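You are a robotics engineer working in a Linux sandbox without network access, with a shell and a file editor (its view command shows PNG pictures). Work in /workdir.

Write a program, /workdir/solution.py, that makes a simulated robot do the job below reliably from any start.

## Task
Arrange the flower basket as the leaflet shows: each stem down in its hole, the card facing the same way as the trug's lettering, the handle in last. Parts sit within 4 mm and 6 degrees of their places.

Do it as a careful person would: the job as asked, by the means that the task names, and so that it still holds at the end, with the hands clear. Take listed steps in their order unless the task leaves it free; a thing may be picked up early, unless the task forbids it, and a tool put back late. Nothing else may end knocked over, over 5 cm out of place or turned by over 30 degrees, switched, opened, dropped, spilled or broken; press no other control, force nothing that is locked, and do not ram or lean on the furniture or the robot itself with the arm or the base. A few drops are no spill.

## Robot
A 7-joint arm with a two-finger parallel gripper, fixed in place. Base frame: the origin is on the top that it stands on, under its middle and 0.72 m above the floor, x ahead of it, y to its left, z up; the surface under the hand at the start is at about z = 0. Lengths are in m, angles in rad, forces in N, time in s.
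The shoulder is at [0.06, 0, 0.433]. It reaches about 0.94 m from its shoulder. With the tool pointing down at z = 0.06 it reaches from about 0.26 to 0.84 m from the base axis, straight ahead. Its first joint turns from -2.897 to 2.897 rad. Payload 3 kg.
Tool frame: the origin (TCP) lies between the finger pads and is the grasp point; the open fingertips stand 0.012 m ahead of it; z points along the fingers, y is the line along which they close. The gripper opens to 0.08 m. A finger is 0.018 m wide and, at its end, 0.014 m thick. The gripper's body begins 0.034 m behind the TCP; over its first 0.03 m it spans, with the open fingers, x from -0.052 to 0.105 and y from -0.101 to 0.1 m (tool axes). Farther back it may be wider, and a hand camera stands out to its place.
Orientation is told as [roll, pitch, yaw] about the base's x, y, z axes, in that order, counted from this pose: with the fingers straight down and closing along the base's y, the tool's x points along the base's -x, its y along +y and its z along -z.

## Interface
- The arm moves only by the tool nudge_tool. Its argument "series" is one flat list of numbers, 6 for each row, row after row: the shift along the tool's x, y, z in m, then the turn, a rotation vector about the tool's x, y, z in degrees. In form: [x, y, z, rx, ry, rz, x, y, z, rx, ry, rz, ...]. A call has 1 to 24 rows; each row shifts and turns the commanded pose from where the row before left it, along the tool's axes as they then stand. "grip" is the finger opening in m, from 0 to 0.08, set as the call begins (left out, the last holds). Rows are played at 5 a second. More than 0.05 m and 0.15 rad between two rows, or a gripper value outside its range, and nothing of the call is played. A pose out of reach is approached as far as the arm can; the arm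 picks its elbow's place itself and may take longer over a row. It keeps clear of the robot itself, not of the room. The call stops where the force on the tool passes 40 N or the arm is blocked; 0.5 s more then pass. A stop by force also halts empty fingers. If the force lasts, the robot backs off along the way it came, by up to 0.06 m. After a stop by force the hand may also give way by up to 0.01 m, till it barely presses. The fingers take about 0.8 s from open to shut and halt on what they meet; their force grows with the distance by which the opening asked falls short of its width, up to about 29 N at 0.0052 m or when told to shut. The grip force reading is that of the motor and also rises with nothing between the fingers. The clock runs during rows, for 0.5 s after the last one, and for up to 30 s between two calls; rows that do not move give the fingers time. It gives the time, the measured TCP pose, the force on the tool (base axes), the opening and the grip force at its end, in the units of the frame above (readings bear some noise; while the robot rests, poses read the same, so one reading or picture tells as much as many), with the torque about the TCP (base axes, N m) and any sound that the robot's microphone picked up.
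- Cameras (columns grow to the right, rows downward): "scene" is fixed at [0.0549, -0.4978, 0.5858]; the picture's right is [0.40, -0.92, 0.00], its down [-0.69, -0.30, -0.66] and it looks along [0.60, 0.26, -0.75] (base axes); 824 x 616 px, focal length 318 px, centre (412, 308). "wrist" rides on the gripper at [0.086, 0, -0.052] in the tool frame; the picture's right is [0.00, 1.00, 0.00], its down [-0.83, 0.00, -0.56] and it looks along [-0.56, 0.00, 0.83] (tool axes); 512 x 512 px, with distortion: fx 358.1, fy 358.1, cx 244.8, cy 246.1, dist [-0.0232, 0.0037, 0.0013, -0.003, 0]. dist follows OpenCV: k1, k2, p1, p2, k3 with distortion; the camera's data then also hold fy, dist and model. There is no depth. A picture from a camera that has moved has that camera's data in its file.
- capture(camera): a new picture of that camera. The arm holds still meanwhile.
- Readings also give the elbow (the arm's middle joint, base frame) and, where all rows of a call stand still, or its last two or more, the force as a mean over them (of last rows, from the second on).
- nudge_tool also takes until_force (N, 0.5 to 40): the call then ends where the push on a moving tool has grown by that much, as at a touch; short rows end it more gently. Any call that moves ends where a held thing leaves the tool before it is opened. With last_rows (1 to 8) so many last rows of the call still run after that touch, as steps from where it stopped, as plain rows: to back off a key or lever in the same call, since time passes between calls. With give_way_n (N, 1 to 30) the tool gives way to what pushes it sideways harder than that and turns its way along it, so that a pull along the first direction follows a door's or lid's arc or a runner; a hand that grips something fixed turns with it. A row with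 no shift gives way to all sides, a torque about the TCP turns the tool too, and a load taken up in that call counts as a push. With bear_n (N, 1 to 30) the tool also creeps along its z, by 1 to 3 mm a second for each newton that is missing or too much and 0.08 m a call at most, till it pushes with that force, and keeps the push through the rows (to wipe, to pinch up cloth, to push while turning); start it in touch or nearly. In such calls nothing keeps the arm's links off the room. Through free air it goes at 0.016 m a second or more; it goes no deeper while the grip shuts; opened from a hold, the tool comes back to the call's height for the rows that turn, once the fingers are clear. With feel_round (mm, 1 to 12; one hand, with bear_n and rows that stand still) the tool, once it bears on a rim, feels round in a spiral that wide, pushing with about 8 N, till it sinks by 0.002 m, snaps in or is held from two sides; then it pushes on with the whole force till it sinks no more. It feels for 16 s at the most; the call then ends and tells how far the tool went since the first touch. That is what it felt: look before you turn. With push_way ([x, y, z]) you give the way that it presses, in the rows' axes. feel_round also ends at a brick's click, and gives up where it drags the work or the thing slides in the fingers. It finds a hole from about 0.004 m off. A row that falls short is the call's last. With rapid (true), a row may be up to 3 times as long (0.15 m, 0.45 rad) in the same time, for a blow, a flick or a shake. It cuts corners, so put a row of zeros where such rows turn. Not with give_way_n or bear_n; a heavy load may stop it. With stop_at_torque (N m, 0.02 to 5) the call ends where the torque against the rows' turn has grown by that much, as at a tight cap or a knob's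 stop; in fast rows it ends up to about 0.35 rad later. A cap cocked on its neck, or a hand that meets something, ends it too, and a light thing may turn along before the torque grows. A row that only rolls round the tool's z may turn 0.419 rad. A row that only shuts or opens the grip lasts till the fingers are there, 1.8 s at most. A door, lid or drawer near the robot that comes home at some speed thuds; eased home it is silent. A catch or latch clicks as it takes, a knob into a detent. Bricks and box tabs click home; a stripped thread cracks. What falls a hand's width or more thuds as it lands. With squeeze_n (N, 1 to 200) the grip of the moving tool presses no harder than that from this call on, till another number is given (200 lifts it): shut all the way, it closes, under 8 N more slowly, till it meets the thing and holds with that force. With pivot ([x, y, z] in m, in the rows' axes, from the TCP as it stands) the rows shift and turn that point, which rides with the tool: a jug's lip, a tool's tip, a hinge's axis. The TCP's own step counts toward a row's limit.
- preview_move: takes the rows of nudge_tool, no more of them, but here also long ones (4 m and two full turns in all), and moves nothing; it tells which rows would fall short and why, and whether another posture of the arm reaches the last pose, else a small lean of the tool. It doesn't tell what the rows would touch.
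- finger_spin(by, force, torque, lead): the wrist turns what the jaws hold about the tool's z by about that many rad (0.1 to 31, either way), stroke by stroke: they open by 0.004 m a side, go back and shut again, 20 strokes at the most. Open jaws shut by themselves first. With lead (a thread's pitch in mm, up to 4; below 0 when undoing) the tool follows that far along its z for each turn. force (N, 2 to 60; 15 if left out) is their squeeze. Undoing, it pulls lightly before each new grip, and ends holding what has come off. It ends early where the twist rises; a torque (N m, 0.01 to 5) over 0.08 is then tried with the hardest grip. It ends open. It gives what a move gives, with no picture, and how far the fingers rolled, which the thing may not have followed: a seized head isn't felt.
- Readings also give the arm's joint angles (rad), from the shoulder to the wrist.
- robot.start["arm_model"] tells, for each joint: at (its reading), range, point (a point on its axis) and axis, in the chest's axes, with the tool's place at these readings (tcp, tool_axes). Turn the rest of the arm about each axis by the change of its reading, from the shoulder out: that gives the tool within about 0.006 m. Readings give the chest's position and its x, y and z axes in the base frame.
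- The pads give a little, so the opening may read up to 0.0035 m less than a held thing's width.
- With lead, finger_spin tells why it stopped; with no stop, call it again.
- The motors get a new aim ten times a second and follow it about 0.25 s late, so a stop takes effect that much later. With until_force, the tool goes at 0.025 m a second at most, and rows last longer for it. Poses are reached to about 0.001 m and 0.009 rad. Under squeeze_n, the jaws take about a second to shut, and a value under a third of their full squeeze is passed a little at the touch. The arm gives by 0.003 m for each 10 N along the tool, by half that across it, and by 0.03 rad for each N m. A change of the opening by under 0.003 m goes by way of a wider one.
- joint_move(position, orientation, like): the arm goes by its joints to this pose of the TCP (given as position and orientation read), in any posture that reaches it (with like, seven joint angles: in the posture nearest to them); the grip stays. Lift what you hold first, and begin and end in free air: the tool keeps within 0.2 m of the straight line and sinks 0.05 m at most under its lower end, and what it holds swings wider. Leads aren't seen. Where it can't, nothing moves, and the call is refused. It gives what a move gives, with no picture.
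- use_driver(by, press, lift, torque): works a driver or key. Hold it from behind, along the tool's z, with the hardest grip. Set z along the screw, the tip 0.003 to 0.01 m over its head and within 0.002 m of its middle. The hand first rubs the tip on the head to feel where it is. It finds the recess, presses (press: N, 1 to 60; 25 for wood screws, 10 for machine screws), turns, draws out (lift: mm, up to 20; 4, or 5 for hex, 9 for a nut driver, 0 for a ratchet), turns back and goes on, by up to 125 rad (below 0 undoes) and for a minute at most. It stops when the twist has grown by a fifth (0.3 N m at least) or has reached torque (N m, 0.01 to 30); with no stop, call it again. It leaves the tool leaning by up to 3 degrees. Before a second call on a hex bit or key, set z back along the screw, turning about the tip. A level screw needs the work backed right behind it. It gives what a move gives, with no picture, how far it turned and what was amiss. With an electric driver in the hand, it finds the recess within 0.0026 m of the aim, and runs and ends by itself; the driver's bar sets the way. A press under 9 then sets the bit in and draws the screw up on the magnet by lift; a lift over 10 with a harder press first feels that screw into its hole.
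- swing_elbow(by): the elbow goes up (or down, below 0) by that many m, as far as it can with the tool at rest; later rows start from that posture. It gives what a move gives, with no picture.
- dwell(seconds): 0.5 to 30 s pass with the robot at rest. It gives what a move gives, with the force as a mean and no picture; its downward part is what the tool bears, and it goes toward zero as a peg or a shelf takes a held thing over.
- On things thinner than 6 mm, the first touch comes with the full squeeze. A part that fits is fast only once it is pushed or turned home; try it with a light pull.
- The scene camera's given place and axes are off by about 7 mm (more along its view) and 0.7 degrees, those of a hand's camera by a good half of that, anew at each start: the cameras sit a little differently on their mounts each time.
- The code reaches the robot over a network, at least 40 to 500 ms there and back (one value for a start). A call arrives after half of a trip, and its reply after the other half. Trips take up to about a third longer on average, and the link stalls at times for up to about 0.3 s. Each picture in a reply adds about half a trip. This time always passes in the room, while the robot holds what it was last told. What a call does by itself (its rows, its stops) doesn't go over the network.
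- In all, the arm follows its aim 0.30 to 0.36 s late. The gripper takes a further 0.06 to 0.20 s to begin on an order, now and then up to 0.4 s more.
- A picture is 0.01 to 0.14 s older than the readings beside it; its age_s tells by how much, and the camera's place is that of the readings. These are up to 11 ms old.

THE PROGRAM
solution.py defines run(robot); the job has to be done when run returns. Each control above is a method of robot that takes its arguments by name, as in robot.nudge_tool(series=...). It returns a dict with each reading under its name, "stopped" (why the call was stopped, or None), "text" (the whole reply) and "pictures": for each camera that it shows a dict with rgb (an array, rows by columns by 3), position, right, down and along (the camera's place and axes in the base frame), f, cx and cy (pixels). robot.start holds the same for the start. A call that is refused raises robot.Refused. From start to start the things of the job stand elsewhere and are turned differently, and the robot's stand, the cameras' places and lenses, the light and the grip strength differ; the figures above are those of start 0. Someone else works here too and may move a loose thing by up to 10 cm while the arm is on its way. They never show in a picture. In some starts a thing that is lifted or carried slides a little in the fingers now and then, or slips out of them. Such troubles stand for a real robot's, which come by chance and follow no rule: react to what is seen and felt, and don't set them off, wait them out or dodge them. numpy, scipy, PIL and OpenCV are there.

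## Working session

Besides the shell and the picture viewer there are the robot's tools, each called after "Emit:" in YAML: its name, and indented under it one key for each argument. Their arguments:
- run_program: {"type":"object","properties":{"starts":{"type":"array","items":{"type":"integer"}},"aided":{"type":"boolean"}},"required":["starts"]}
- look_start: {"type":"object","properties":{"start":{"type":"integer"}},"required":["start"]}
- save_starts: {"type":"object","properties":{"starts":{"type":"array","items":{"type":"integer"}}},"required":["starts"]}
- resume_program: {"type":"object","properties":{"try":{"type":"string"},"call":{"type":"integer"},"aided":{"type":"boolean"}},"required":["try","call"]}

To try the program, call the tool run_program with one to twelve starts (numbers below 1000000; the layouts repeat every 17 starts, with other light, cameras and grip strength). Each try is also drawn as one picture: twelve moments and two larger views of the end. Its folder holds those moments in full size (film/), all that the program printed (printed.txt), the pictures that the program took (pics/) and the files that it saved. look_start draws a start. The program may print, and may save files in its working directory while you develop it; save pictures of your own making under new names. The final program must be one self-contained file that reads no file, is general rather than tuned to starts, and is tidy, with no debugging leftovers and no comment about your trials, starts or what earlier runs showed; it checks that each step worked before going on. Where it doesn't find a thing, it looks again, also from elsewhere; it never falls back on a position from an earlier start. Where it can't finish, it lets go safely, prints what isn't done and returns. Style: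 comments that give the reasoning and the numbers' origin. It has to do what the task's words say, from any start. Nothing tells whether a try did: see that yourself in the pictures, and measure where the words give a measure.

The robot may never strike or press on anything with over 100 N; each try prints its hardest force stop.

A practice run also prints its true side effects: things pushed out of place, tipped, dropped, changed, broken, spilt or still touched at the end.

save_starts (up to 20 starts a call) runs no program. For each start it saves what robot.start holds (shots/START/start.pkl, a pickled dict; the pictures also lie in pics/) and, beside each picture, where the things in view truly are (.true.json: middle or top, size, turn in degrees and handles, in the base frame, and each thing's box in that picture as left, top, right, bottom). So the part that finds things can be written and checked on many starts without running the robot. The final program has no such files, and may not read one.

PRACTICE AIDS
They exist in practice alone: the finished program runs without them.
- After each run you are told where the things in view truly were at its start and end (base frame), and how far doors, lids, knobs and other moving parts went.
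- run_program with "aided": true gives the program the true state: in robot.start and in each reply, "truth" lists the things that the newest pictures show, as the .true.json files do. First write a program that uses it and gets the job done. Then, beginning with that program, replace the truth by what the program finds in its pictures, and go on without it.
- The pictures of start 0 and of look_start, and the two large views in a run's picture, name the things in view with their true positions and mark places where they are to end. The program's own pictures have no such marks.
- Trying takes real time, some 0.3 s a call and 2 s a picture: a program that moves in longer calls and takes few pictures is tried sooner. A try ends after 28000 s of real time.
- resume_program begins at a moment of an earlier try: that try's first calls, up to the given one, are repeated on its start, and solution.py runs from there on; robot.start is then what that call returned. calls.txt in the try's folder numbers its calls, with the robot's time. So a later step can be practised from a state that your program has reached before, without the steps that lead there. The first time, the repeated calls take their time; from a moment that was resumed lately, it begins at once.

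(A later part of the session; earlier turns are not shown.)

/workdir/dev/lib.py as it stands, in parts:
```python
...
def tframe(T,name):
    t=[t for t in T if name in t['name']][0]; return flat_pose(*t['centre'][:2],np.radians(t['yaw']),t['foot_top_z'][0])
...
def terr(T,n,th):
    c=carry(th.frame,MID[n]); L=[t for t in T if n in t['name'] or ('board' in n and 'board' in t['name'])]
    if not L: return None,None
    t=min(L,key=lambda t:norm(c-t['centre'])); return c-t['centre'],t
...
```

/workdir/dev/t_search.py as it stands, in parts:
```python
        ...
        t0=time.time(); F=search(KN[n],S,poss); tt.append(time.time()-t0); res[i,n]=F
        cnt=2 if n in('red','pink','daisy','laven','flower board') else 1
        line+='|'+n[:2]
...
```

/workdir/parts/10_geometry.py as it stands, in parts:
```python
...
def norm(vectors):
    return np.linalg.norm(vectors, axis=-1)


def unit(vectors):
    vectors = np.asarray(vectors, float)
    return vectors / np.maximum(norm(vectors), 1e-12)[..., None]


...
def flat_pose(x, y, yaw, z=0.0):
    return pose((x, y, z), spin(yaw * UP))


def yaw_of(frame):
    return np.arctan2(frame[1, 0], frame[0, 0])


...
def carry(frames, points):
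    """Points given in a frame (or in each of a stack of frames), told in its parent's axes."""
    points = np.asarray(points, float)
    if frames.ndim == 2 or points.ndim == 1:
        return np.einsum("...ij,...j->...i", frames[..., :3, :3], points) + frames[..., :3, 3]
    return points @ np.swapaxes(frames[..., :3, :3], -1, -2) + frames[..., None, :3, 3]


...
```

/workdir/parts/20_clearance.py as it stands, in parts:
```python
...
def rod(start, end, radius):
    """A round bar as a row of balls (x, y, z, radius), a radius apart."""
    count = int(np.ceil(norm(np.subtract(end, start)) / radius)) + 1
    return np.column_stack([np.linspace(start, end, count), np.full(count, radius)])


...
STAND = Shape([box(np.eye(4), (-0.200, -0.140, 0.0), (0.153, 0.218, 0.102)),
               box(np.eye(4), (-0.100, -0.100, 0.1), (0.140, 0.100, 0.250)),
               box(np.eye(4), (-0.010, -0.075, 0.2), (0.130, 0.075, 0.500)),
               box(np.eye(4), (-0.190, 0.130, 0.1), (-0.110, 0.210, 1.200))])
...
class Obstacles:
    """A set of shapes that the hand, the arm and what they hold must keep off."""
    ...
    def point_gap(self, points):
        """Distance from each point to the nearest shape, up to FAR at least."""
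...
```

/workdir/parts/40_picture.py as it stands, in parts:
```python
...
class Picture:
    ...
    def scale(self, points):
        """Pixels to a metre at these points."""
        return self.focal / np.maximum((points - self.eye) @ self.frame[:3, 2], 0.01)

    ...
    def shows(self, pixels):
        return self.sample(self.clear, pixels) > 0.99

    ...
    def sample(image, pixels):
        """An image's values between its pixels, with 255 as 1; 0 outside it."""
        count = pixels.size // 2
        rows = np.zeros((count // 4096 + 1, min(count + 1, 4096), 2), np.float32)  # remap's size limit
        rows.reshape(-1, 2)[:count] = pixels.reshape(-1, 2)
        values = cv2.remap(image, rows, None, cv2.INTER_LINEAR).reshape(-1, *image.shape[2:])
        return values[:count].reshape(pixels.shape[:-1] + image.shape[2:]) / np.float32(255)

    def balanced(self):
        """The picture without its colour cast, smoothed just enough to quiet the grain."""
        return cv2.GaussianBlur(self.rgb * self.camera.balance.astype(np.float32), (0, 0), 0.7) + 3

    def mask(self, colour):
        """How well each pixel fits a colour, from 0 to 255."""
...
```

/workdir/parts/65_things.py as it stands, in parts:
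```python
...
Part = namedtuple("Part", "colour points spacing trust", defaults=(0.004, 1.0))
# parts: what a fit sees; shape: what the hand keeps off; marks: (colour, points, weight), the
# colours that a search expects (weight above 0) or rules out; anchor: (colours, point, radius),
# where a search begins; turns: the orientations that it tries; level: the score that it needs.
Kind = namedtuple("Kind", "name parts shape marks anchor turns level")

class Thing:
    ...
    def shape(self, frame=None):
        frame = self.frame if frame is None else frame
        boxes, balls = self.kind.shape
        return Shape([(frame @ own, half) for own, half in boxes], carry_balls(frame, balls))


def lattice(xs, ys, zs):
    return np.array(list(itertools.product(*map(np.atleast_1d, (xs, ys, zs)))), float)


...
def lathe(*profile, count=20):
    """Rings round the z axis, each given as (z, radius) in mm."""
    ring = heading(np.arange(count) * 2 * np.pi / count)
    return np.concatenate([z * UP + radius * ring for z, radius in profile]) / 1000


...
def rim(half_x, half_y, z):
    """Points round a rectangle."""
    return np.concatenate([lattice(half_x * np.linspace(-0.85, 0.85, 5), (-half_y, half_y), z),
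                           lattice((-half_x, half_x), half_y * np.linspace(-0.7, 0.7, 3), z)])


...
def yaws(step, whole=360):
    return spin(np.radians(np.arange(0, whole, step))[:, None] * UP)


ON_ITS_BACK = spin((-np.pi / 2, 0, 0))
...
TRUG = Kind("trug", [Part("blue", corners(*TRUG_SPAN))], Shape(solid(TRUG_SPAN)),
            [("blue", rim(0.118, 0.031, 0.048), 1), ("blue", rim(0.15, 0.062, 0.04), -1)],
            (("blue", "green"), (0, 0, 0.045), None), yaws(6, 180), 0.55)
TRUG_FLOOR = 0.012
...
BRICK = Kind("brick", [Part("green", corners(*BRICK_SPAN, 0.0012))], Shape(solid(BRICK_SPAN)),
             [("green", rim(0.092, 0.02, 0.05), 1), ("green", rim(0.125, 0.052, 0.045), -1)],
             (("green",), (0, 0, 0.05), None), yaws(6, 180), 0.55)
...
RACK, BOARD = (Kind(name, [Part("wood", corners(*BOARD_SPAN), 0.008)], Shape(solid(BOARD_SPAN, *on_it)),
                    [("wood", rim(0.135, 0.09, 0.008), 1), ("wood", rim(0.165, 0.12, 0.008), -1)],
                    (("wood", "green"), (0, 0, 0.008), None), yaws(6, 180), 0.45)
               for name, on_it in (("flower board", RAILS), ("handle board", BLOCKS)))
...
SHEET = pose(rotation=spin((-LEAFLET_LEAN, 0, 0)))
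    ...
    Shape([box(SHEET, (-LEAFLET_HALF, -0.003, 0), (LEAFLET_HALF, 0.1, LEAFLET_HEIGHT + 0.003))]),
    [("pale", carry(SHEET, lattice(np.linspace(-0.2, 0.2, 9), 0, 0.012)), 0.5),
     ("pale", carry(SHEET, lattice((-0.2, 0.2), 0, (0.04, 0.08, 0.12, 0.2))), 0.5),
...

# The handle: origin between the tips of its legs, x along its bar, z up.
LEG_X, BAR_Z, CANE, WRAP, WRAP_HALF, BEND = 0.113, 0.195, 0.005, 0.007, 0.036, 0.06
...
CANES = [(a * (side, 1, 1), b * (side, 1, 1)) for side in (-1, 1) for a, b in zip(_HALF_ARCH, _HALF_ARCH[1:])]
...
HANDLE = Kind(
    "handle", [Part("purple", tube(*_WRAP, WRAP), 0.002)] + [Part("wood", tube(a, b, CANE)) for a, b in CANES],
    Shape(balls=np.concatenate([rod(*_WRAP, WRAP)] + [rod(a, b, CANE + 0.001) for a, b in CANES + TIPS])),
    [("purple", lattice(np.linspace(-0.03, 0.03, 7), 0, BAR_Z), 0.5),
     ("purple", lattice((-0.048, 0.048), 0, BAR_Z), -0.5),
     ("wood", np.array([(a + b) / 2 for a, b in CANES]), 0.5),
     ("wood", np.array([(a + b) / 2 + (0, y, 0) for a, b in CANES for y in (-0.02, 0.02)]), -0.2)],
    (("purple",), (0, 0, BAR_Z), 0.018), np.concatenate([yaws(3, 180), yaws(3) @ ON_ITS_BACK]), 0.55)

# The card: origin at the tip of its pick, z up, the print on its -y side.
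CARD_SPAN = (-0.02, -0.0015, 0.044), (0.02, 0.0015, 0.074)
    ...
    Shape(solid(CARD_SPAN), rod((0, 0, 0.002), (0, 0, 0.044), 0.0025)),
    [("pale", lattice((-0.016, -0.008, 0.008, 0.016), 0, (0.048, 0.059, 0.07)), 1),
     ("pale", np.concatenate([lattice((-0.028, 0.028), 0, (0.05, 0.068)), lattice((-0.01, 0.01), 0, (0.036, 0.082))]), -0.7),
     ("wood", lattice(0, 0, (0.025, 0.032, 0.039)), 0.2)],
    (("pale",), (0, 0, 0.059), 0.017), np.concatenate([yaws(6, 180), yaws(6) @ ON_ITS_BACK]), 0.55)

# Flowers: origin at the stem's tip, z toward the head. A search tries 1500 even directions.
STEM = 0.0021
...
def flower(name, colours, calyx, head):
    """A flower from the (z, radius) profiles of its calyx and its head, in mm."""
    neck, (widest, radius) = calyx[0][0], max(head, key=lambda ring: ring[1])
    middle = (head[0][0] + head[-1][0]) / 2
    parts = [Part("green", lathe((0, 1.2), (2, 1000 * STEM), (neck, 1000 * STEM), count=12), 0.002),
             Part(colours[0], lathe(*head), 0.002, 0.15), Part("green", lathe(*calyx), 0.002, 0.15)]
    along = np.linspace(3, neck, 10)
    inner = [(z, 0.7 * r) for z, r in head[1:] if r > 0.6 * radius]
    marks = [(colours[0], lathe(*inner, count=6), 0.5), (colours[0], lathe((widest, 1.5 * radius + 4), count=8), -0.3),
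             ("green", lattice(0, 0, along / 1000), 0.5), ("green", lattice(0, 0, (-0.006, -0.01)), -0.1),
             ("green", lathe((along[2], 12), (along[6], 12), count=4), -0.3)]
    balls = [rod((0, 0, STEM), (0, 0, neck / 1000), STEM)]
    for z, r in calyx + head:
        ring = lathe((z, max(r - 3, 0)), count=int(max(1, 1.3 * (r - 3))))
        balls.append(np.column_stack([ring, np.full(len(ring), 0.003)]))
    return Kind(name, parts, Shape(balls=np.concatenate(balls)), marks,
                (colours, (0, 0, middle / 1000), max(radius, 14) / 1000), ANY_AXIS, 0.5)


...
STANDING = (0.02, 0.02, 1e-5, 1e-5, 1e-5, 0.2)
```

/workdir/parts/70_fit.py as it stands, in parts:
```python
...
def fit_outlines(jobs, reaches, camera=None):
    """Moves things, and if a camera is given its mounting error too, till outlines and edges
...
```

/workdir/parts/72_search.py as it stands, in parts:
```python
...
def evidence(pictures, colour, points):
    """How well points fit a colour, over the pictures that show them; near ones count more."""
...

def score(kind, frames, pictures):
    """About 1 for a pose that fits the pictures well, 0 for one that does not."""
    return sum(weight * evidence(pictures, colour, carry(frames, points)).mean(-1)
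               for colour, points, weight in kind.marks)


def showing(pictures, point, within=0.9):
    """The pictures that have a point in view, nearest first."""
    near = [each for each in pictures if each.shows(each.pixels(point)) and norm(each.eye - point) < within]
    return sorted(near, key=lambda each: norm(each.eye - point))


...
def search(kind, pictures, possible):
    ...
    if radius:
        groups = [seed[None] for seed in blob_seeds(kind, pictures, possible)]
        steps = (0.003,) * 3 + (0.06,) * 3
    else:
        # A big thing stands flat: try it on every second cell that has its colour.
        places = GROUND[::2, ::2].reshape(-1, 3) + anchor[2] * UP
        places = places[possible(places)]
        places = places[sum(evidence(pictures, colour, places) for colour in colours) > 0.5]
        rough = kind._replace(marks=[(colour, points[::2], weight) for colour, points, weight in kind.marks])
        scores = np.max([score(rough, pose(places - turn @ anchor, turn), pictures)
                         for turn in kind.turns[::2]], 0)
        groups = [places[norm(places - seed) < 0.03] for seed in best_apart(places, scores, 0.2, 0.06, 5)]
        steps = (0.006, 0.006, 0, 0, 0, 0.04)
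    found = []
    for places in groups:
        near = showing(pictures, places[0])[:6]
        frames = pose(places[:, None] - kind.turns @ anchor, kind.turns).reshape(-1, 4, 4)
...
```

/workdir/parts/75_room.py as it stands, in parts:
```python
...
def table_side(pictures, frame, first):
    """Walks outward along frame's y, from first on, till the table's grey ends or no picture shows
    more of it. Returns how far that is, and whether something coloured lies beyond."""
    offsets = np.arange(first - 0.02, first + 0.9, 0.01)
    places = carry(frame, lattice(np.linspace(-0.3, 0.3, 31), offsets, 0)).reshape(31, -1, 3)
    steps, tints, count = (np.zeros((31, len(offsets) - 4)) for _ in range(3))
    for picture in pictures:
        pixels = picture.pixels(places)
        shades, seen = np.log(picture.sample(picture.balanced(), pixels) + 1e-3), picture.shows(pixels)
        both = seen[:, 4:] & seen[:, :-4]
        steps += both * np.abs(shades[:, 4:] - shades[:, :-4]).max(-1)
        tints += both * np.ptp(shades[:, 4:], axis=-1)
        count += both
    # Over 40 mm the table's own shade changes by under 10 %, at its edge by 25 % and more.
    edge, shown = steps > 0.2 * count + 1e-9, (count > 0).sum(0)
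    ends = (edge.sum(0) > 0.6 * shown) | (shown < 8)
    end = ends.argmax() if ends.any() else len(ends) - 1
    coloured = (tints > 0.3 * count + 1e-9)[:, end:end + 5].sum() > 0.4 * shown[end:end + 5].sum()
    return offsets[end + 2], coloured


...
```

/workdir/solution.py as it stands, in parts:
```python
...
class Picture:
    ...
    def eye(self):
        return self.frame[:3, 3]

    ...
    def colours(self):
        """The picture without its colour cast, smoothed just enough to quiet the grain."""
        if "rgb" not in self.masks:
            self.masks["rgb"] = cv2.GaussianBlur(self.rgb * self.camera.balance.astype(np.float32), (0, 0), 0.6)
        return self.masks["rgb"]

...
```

```bash
cd /workdir; python3 - <<'E'
p='/workdir/parts/65_things.py'
s=open(p).read()
s=s.replace('''# parts: what a fit sees; shape: what the hand keeps off; marks: (colour, points, weight), the
# colours that a search expects (weight above 0) or rules out; anchor: (colours, point, radius),
# where a search begins; turns: the orientations that it tries; level: the score that it needs.
Kind = namedtuple("Kind", "name parts shape marks anchor turns level")''','''# parts: what a fit sees; shape: what the hand keeps off; marks: for a search, each a colour, points
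# that have it and points that do not; anchor: (colours, point, radius), where a search begins;
# turns: the orientations that it tries.
Kind = namedtuple("Kind", "name parts shape marks anchor turns")''')
s=s.replace('''[("blue", rim(0.118, 0.031, 0.048), 1), ("blue", rim(0.15, 0.062, 0.04), -1)],''','''[("blue", rim(0.118, 0.031, 0.048), rim(0.15, 0.062, 0.04))],''')
s=s.replace('''[("green", rim(0.092, 0.02, 0.05), 1), ("green", rim(0.125, 0.052, 0.045), -1)],''','''[("green", rim(0.092, 0.02, 0.05), rim(0.125, 0.052, 0.045))],''')
s=s.replace('''[("wood", rim(0.135, 0.09, 0.008), 1), ("wood", rim(0.165, 0.12, 0.008), -1)],''','''[("wood", rim(0.135, 0.09, 0.008), rim(0.165, 0.12, 0.008))],''')
s=s.replace("yaws(6, 180), 0.55)","yaws(6, 180))").replace("yaws(6, 180), 0.45)","yaws(6, 180))")
a=s.index('    [("pale", carry(SHEET'); b=s.index('# The handle:')
s=s[:a]+'''    [("pale", carry(SHEET, lattice(np.linspace(-0.2, 0.2, 12), 0, 0.012)), lattice(np.linspace(-0.2, 0.2, 12), -0.015, 0)),
     *[("pale", *(carry(SHEET, lattice(side * x, 0, (0.015, 0.035, 0.055, 0.075))) for x in (0.198, 0.235)))
       for side in (-1, 1)]],
    (("pale",), (0, 0.006, 0.012), None), yaws(5))

'''+s[b:]
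a=s.index('    [("purple", lattice(np.linspace(-0.03'); b=s.index('# The card:')
s=s[:a]+'''    [("purple", lattice(np.linspace(-0.03, 0.03, 7), 0, BAR_Z),
      np.concatenate([lattice((-0.048, 0.048), 0, BAR_Z), lattice(0, (-0.02, 0.02), BAR_Z)])),
     ("wood", np.array([(a + b) / 2 for a, b in CANES]), lattice((-0.14, 0.14), 0, (0.1, 0.17)))],
    (("purple",), (0, 0, BAR_Z), 0.018), np.concatenate([yaws(3, 180), yaws(3) @ ON_ITS_BACK]))

'''+s[b:]
a=s.index('    [("pale", lattice((-0.016'); b=s.index('# Flowers:')
s=s[:a]+'''    [("pale", lattice((-0.016, -0.008, 0.008, 0.016), 0, (0.048, 0.059, 0.07)),
      np.concatenate([lattice((-0.028, 0.028), 0, (0.05, 0.068)), lattice((-0.012, 0.012), 0, (0.034, 0.084))])),
     ("wood", lattice(0, 0, (0.01, 0.02, 0.03, 0.038)), lattice(0, 0, 0.059))],
    (("pale",), (0, 0, 0.059), 0.017), np.concatenate([yaws(6, 180), yaws(6) @ ON_ITS_BACK]))

'''+s[b:]
a=s.index('    marks = [(colours[0]'); b=s.index('    balls = [rod((0, 0, STEM)')
s=s[:a]+'''    marks = [(colours[0], lathe(*inner, count=6), lathe((widest, 1.4 * radius + 6), count=8)),
             ("green", lattice(0, 0, along / 1000), lathe((along[3], 12), (along[6], 12), count=5))]
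'''+s[b:]
s=s.replace("ANY_AXIS, 0.5)","ANY_AXIS)").replace("along = np.linspace(3, neck, 10)","along = np.linspace(3, calyx[-1][0], 12)")
open(p,'w').write(s)
p='/workdir/parts/72_search.py'
s=open(p).read()
a=s.index('def score('); b=s.index('def showing')
s=s[:a]+'''def score(kind, frames, pictures):
    """Near 1 for a pose that fits the pictures well; near 0 if any of the marks does not."""
    total = 1.0
    for colour, inner, outer in kind.marks:
        fit = evidence(pictures, colour, carry(frames, np.concatenate([inner, outer])))
        total *= np.maximum(fit[..., :len(inner)].mean(-1) - fit[..., len(inner):].mean(-1), 0) + 0.02
    return total ** (1 / len(kind.marks))


'''+s[b:]
s=s.replace("[(colour, points[::2], weight) for colour, points, weight in kind.marks]","[(colour, inner[::2], outer[::2]) for colour, inner, outer in kind.marks]")
s+='''

def tell_board(board, pictures):
    """Settles which board it is and which way round: rails and blocks are of a redder wood."""
    grid = lattice(np.linspace(-0.13, 0.13, 27), np.linspace(-0.09, 0.09, 37), 0.032)
    red, count = np.zeros(len(grid)), np.full(len(grid), 1e-6)
    for picture in showing(pictures, board.frame[:3, 3], 0.65):
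        pixels = picture.pixels(carry(board.frame, grid))
        r, g, b = picture.sample(picture.balanced(), pixels).T
        weight = picture.shows(pixels) * picture.sample(picture.mask("wood"), pixels)
        red += weight * np.clip((r - g) / np.maximum(r - b, 1e-3), 0, 1)
        count += weight
    seen = count > 0.5
    red = red[seen] / count[seen] - np.mean(red[seen] / count[seen])
    fits = []
    for kind, turn in itertools.product((RACK, BOARD), (np.eye(4), flat_pose(0, 0, np.pi))):
        raised = Obstacles([Thing(kind, turn).shape()]).point_gap(grid[seen]) < 0
        fits.append((unit(red) @ unit(raised - raised.mean()), kind, board.frame @ turn))
    fit, board.kind, board.frame = max(fits, key=lambda each: each[0])
    return fit


def print_shown(thing, spots, pictures):
    """How much purple there is on a thing's -y side and on its +y side, at the spots where its
    print has flowers; None for a side that no picture shows well."""
    amounts = []
    for turn in (np.eye(4), flat_pose(0, 0, np.pi)):
        frame = thing.frame @ turn
        points = carry(frame, spots)
        facing = [each for each in pictures if each.shows(each.pixels(points)).all()
                  and -frame[:3, 1] @ unit(each.eye - points[0]) * each.scale(points[0]) > 350]
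        amounts.append(max((each.sample(each.mask("purple"), each.pixels(points)).mean()
                            for each in facing), default=None))
    return amounts
'''
open(p,'w').write(s)
p='/workdir/parts/75_room.py'
s=open(p).read()
s=s.replace("steps += both * np.abs(shades[:, 4:] - shades[:, :-4]).max(-1)","steps += both * (shades[:, 4:] - shades[:, :-4]).max(-1)").replace("changes by under 10 %, at its edge by 25 % and more.","changes by under 10 %; wall and wood are brighter by 25 %.")
open(p,'w').write(s)
p='/workdir/dev/t_search.py'
s=open(p).read()
s=s.replace("        cnt=2 if","""        if n=='flower board':
            for fit,th in F[:2]:
                fit_outlines([(th,showing(S,th.frame[:3,3])[:5],STANDING)],(0.015,0.008,0.004,0.002)); q=tell_board(th,S); e,t=terr(T,n,th)
                line+='[%s %.2f %s]'%(th.kind.name[0],q,'?' if norm(e)>0.03 else '%s%d'%(t['name'][0],(np.degrees(yaw_of(th.frame))-t['yaw']+180)%360-180))
        if n=='trug':
            th=Thing(TRUG,tframe(T,'trug')); sp=np.concatenate([lattice((x-0.004,x,x+0.004),-0.0375,(0.021,0.025,0.029)) for x in (-0.076,0.076)])
            line+=str([None if a is None else round(float(a),2) for a in print_shown(th,sp,S)])
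        if n=='cane' and F: O=Obstacles([W,STAND,leaf.shape(),Thing(HANDLE,tframe(T,'cane')).shape(),Thing(BRICK,tframe(T,'brick')).shape(),Thing(TRUG,tframe(T,'trug')).shape()])
        cnt=2 if""")
open(p,'w').write(s)
E
python3 dev/t_search.py 0,4,14 room; python3 dev/t_search.py all
```

```text
0 x 0.71 h 2.00 | 0 x -0.48 h 0.06 | things -0.34 0.54 base -0.34
4 x 0.70 h 2.00 | 4 x -0.51 h 0.06 | things -0.34 0.61 base -0.34
14 x 0.69 h 2.00 | 14 x -0.50 h 0.06 | things -0.34 0.54 base 0.36
 0(14)[0.31, 0.0]|tr 99/5 46x|br 92/8[f 0.78 f0][h 0.53 h0]|fl 90/0 62/2|le 53/4 34x|ca 90/21 83x|ca 53x 53x|re 76/4 64/3 34x|pi 81/7 77/4 73/4|da 74/3 74/1 28x|su 73/1 33x|la 64x 63/6 63x  6.5s
 4(10)[0.12, 0.0]|tr 99/3 61x|br 88/18 17x[f 0.64 f0][h 0.44 h0]|fl 94/0 79/1|le 94/5 41x|ca 89/5 48x|ca 68x 30x|re 84/7 77/4 40x|pi 84/3 81/4 80/7|da 79/7 72/8 39x|su 73/6 27x|la 74/5 74/2 26x  5.3s
 6(9)[0.22, 0.0]|tr 97/7 40x|br 96/3 24x[f 0.74 f0][h 0.59 h0]|fl 94/0 75/1|le 74/0 38x|ca 60x 42x|ca 39x 37x|re 78/2 76/3 68x|pi 83/2 77/2 71x|da 83/4 80/27 73x|su 83/1 53x|la 67/5 66/3 55/15  3.9s
 1(11)[0.35, 0.0]|tr 96/8 45x|br 90/9[h 0.53 h0][f 0.78 f0]|fl 83/1 80/1|le 89/1 42x|ca 93/9 41x|ca 92/2 74x|re 82/1 78/1 52x|pi 74/2 72x 66/2|da 79/1 54x 46x|su 80/1 47x|la 69/8 67/2 66x  6.5s
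10(9)[0.09, 0.0]|tr 97/0 58x|br 89/15[f 0.48 f0][h 0.44 h0]|fl 92/0 74/1|le 90/7 20x|ca 82x 75x|ca 64x 58x|re 77/2 71/1 52x|pi 79/2 74/1 39x|da 78/17 69/2 36x|su 72/7 50x|la 61/13 59/5 48x  5.6s
12(11)[None, None]|tr 99/4|br 92/8[h 0.68 h0][f 0.54 f0]|fl 91/1 91/0|le 88/2 35x|ca 94/4 43x|ca 45x 36x|re 79/0 65/1 64x|pi 83/5 61/3 53x|da 65x 63/2 56x|su 73/26 65x|la 76x 71x 59/0  5.7s
14(9)[0.04, 0.0]|tr 99/9 32x|br 87/12 27x[f 0.54 f0][h 0.49 h0]|fl 92/1 86/1|le 86/6 21x|ca 87/12 75x|ca 92/3 87x|re 85/0 80x 75x|pi 81/4 76x 74x|da 75/1 40x 38x|su 61x 42x|la 75x 72x 71x  4.1s
15(9)[0.16, 0.0]|tr 99/4|br 92/8 33x[f 0.64 f0][h 0.53 h0]|fl 92/0 63/1|le 92/6 29x|ca 89/9 41x|ca 56x 53x|re 81/2 77/2 65x|pi 79/2 66x 66/2|da 76/2 70/2 33x|su 89/10 59x|la 70/8 64/4 48x  4.9s
 2(10)[0.27, 0.0]|tr 99/6|br 95/10 21x[f 0.76 f0][h 0.44 h0]|fl 84/0 82/1|le 82/8 43x|ca 95/5 47x|ca 39x 37x|re 81/2 75/1 58x|pi 79/9 66x 65x|da 73/18 70/2 35x|su 74/2 64x|la 77x 75x 69/0  5.5s
 3(10)[0.17, 0.0]|tr 99/2 56x|br 81/9[f 0.69 f0][h 0.46 h0]|fl 91/0 75/1|le 62/4 35x|ca 55x 50x|ca 65x 49x|re 81/2 76/3 53x|pi 83/3 80/2 62/7|da 75/2 73/1 34x|su 82/1 56x|la 73x 73/13 72x  6.1s
 5(11)[0.04, 0.0]|tr 98/7 47x|br 93/12 42x[f 0.60 f0][h 0.55 h0]|fl 91/0 78/1|le 63x 46/7|ca 95/5 40x|ca 52x 49x|re 81/1 80/3 64x|pi 77/1 75/1 67x|da 86/3 77/2 60/18|su 64x 57x|la 68x 66/1 52/18  4.9s
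 7(11)[0.06, 0.0]|tr 97/8|br 90/9[f 0.71 f0][h 0.44 h0]|fl 92/0 83/2|le 83/3 43x|ca 85/3 55x|ca 29x 29x|re 79/3 75/2 69x|pi 81/3 80/3 75x|da 81/6 77/3 54x|su 84/1 70x|la 75x 75x 70x  5.9s
 8(10)[0.1, 0.0]|tr 99/1|br 90/12[f 0.80 f0][h 0.51 h0]|fl 87/0 82/1|le 81/7 37x|ca 89/16 67x|ca 94/3 40x|re 83/8 76/3 74/3|pi 72/2 69/3 66x|da 79/2 59/5 58x|su 72/2 47x|la 62/8 49/18 41/23  5.8s
 9(10)[0.18, 0.0]|tr 97/5 63x|br 93/9 37x[f 0.64 f0][h 0.47 h0]|fl 92/0 88/1|le 81/6 53x|ca 94/9 39x|ca 95/4 65x|re 87/2 76/1 68/8|pi 75/0 60/1 59/3|da 83/7 30x 26x|su 82/2 52x|la 73/6 67/4 61/26  6.3s
```

```bash
cd /workdir; ls; ls parts dev runs; wc -l parts/*.py dev/*.py; cat dev/mk.sh
```

```text
dev
parts
pics
runs
shots
solution.py
start0
tmp
dev:
TR.pkl
base.py
cal.pkl
found.pkl
lib.py
mk.sh
mont.py
o1.py
o2.py
o3.py
t_cal.py
t_prof.py
t_search.py
t_table.py
x_phys.py
x_survey.py

parts:
00_head.py
10_geometry.py
20_clearance.py
30_arm.py
40_picture.py
50_table.py
60_look.py
65_things.py
70_fit.py
72_search.py
75_room.py

runs:
002_start4
003_start4
005_start4
006_start10
006_start18
006_start4
007_start0
008_start0
008_start4
008_start6
009_start1
009_start10
009_start12
009_start14
009_start15
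009_start2
009_start3
009_start5
009_start7
009_start8
009_start9
    9 parts/00_head.py
   93 parts/10_geometry.py
  146 parts/20_clearance.py
  316 parts/30_arm.py
  112 parts/40_picture.py
   44 parts/50_table.py
   52 parts/60_look.py
  157 parts/65_things.py
  110 parts/70_fit.py
  138 parts/72_search.py
   47 parts/75_room.py
   32 dev/base.py
   56 dev/lib.py
   13 dev/mont.py
   19 dev/o1.py
   31 dev/o2.py
   19 dev/o3.py
   18 dev/t_cal.py
   34 dev/t_prof.py
   34 dev/t_search.py
   11 dev/t_table.py
   62 dev/x_phys.py
   65 dev/x_survey.py
 1618 total
#!/bin/bash
# usage: mk.sh [extra files]  -> solution.py from parts + extras
cd /workdir; cat parts/*.py "$@" > solution.py; python3 -c "import ast;ast.parse(open('solution.py').read())" && wc -l solution.py
```

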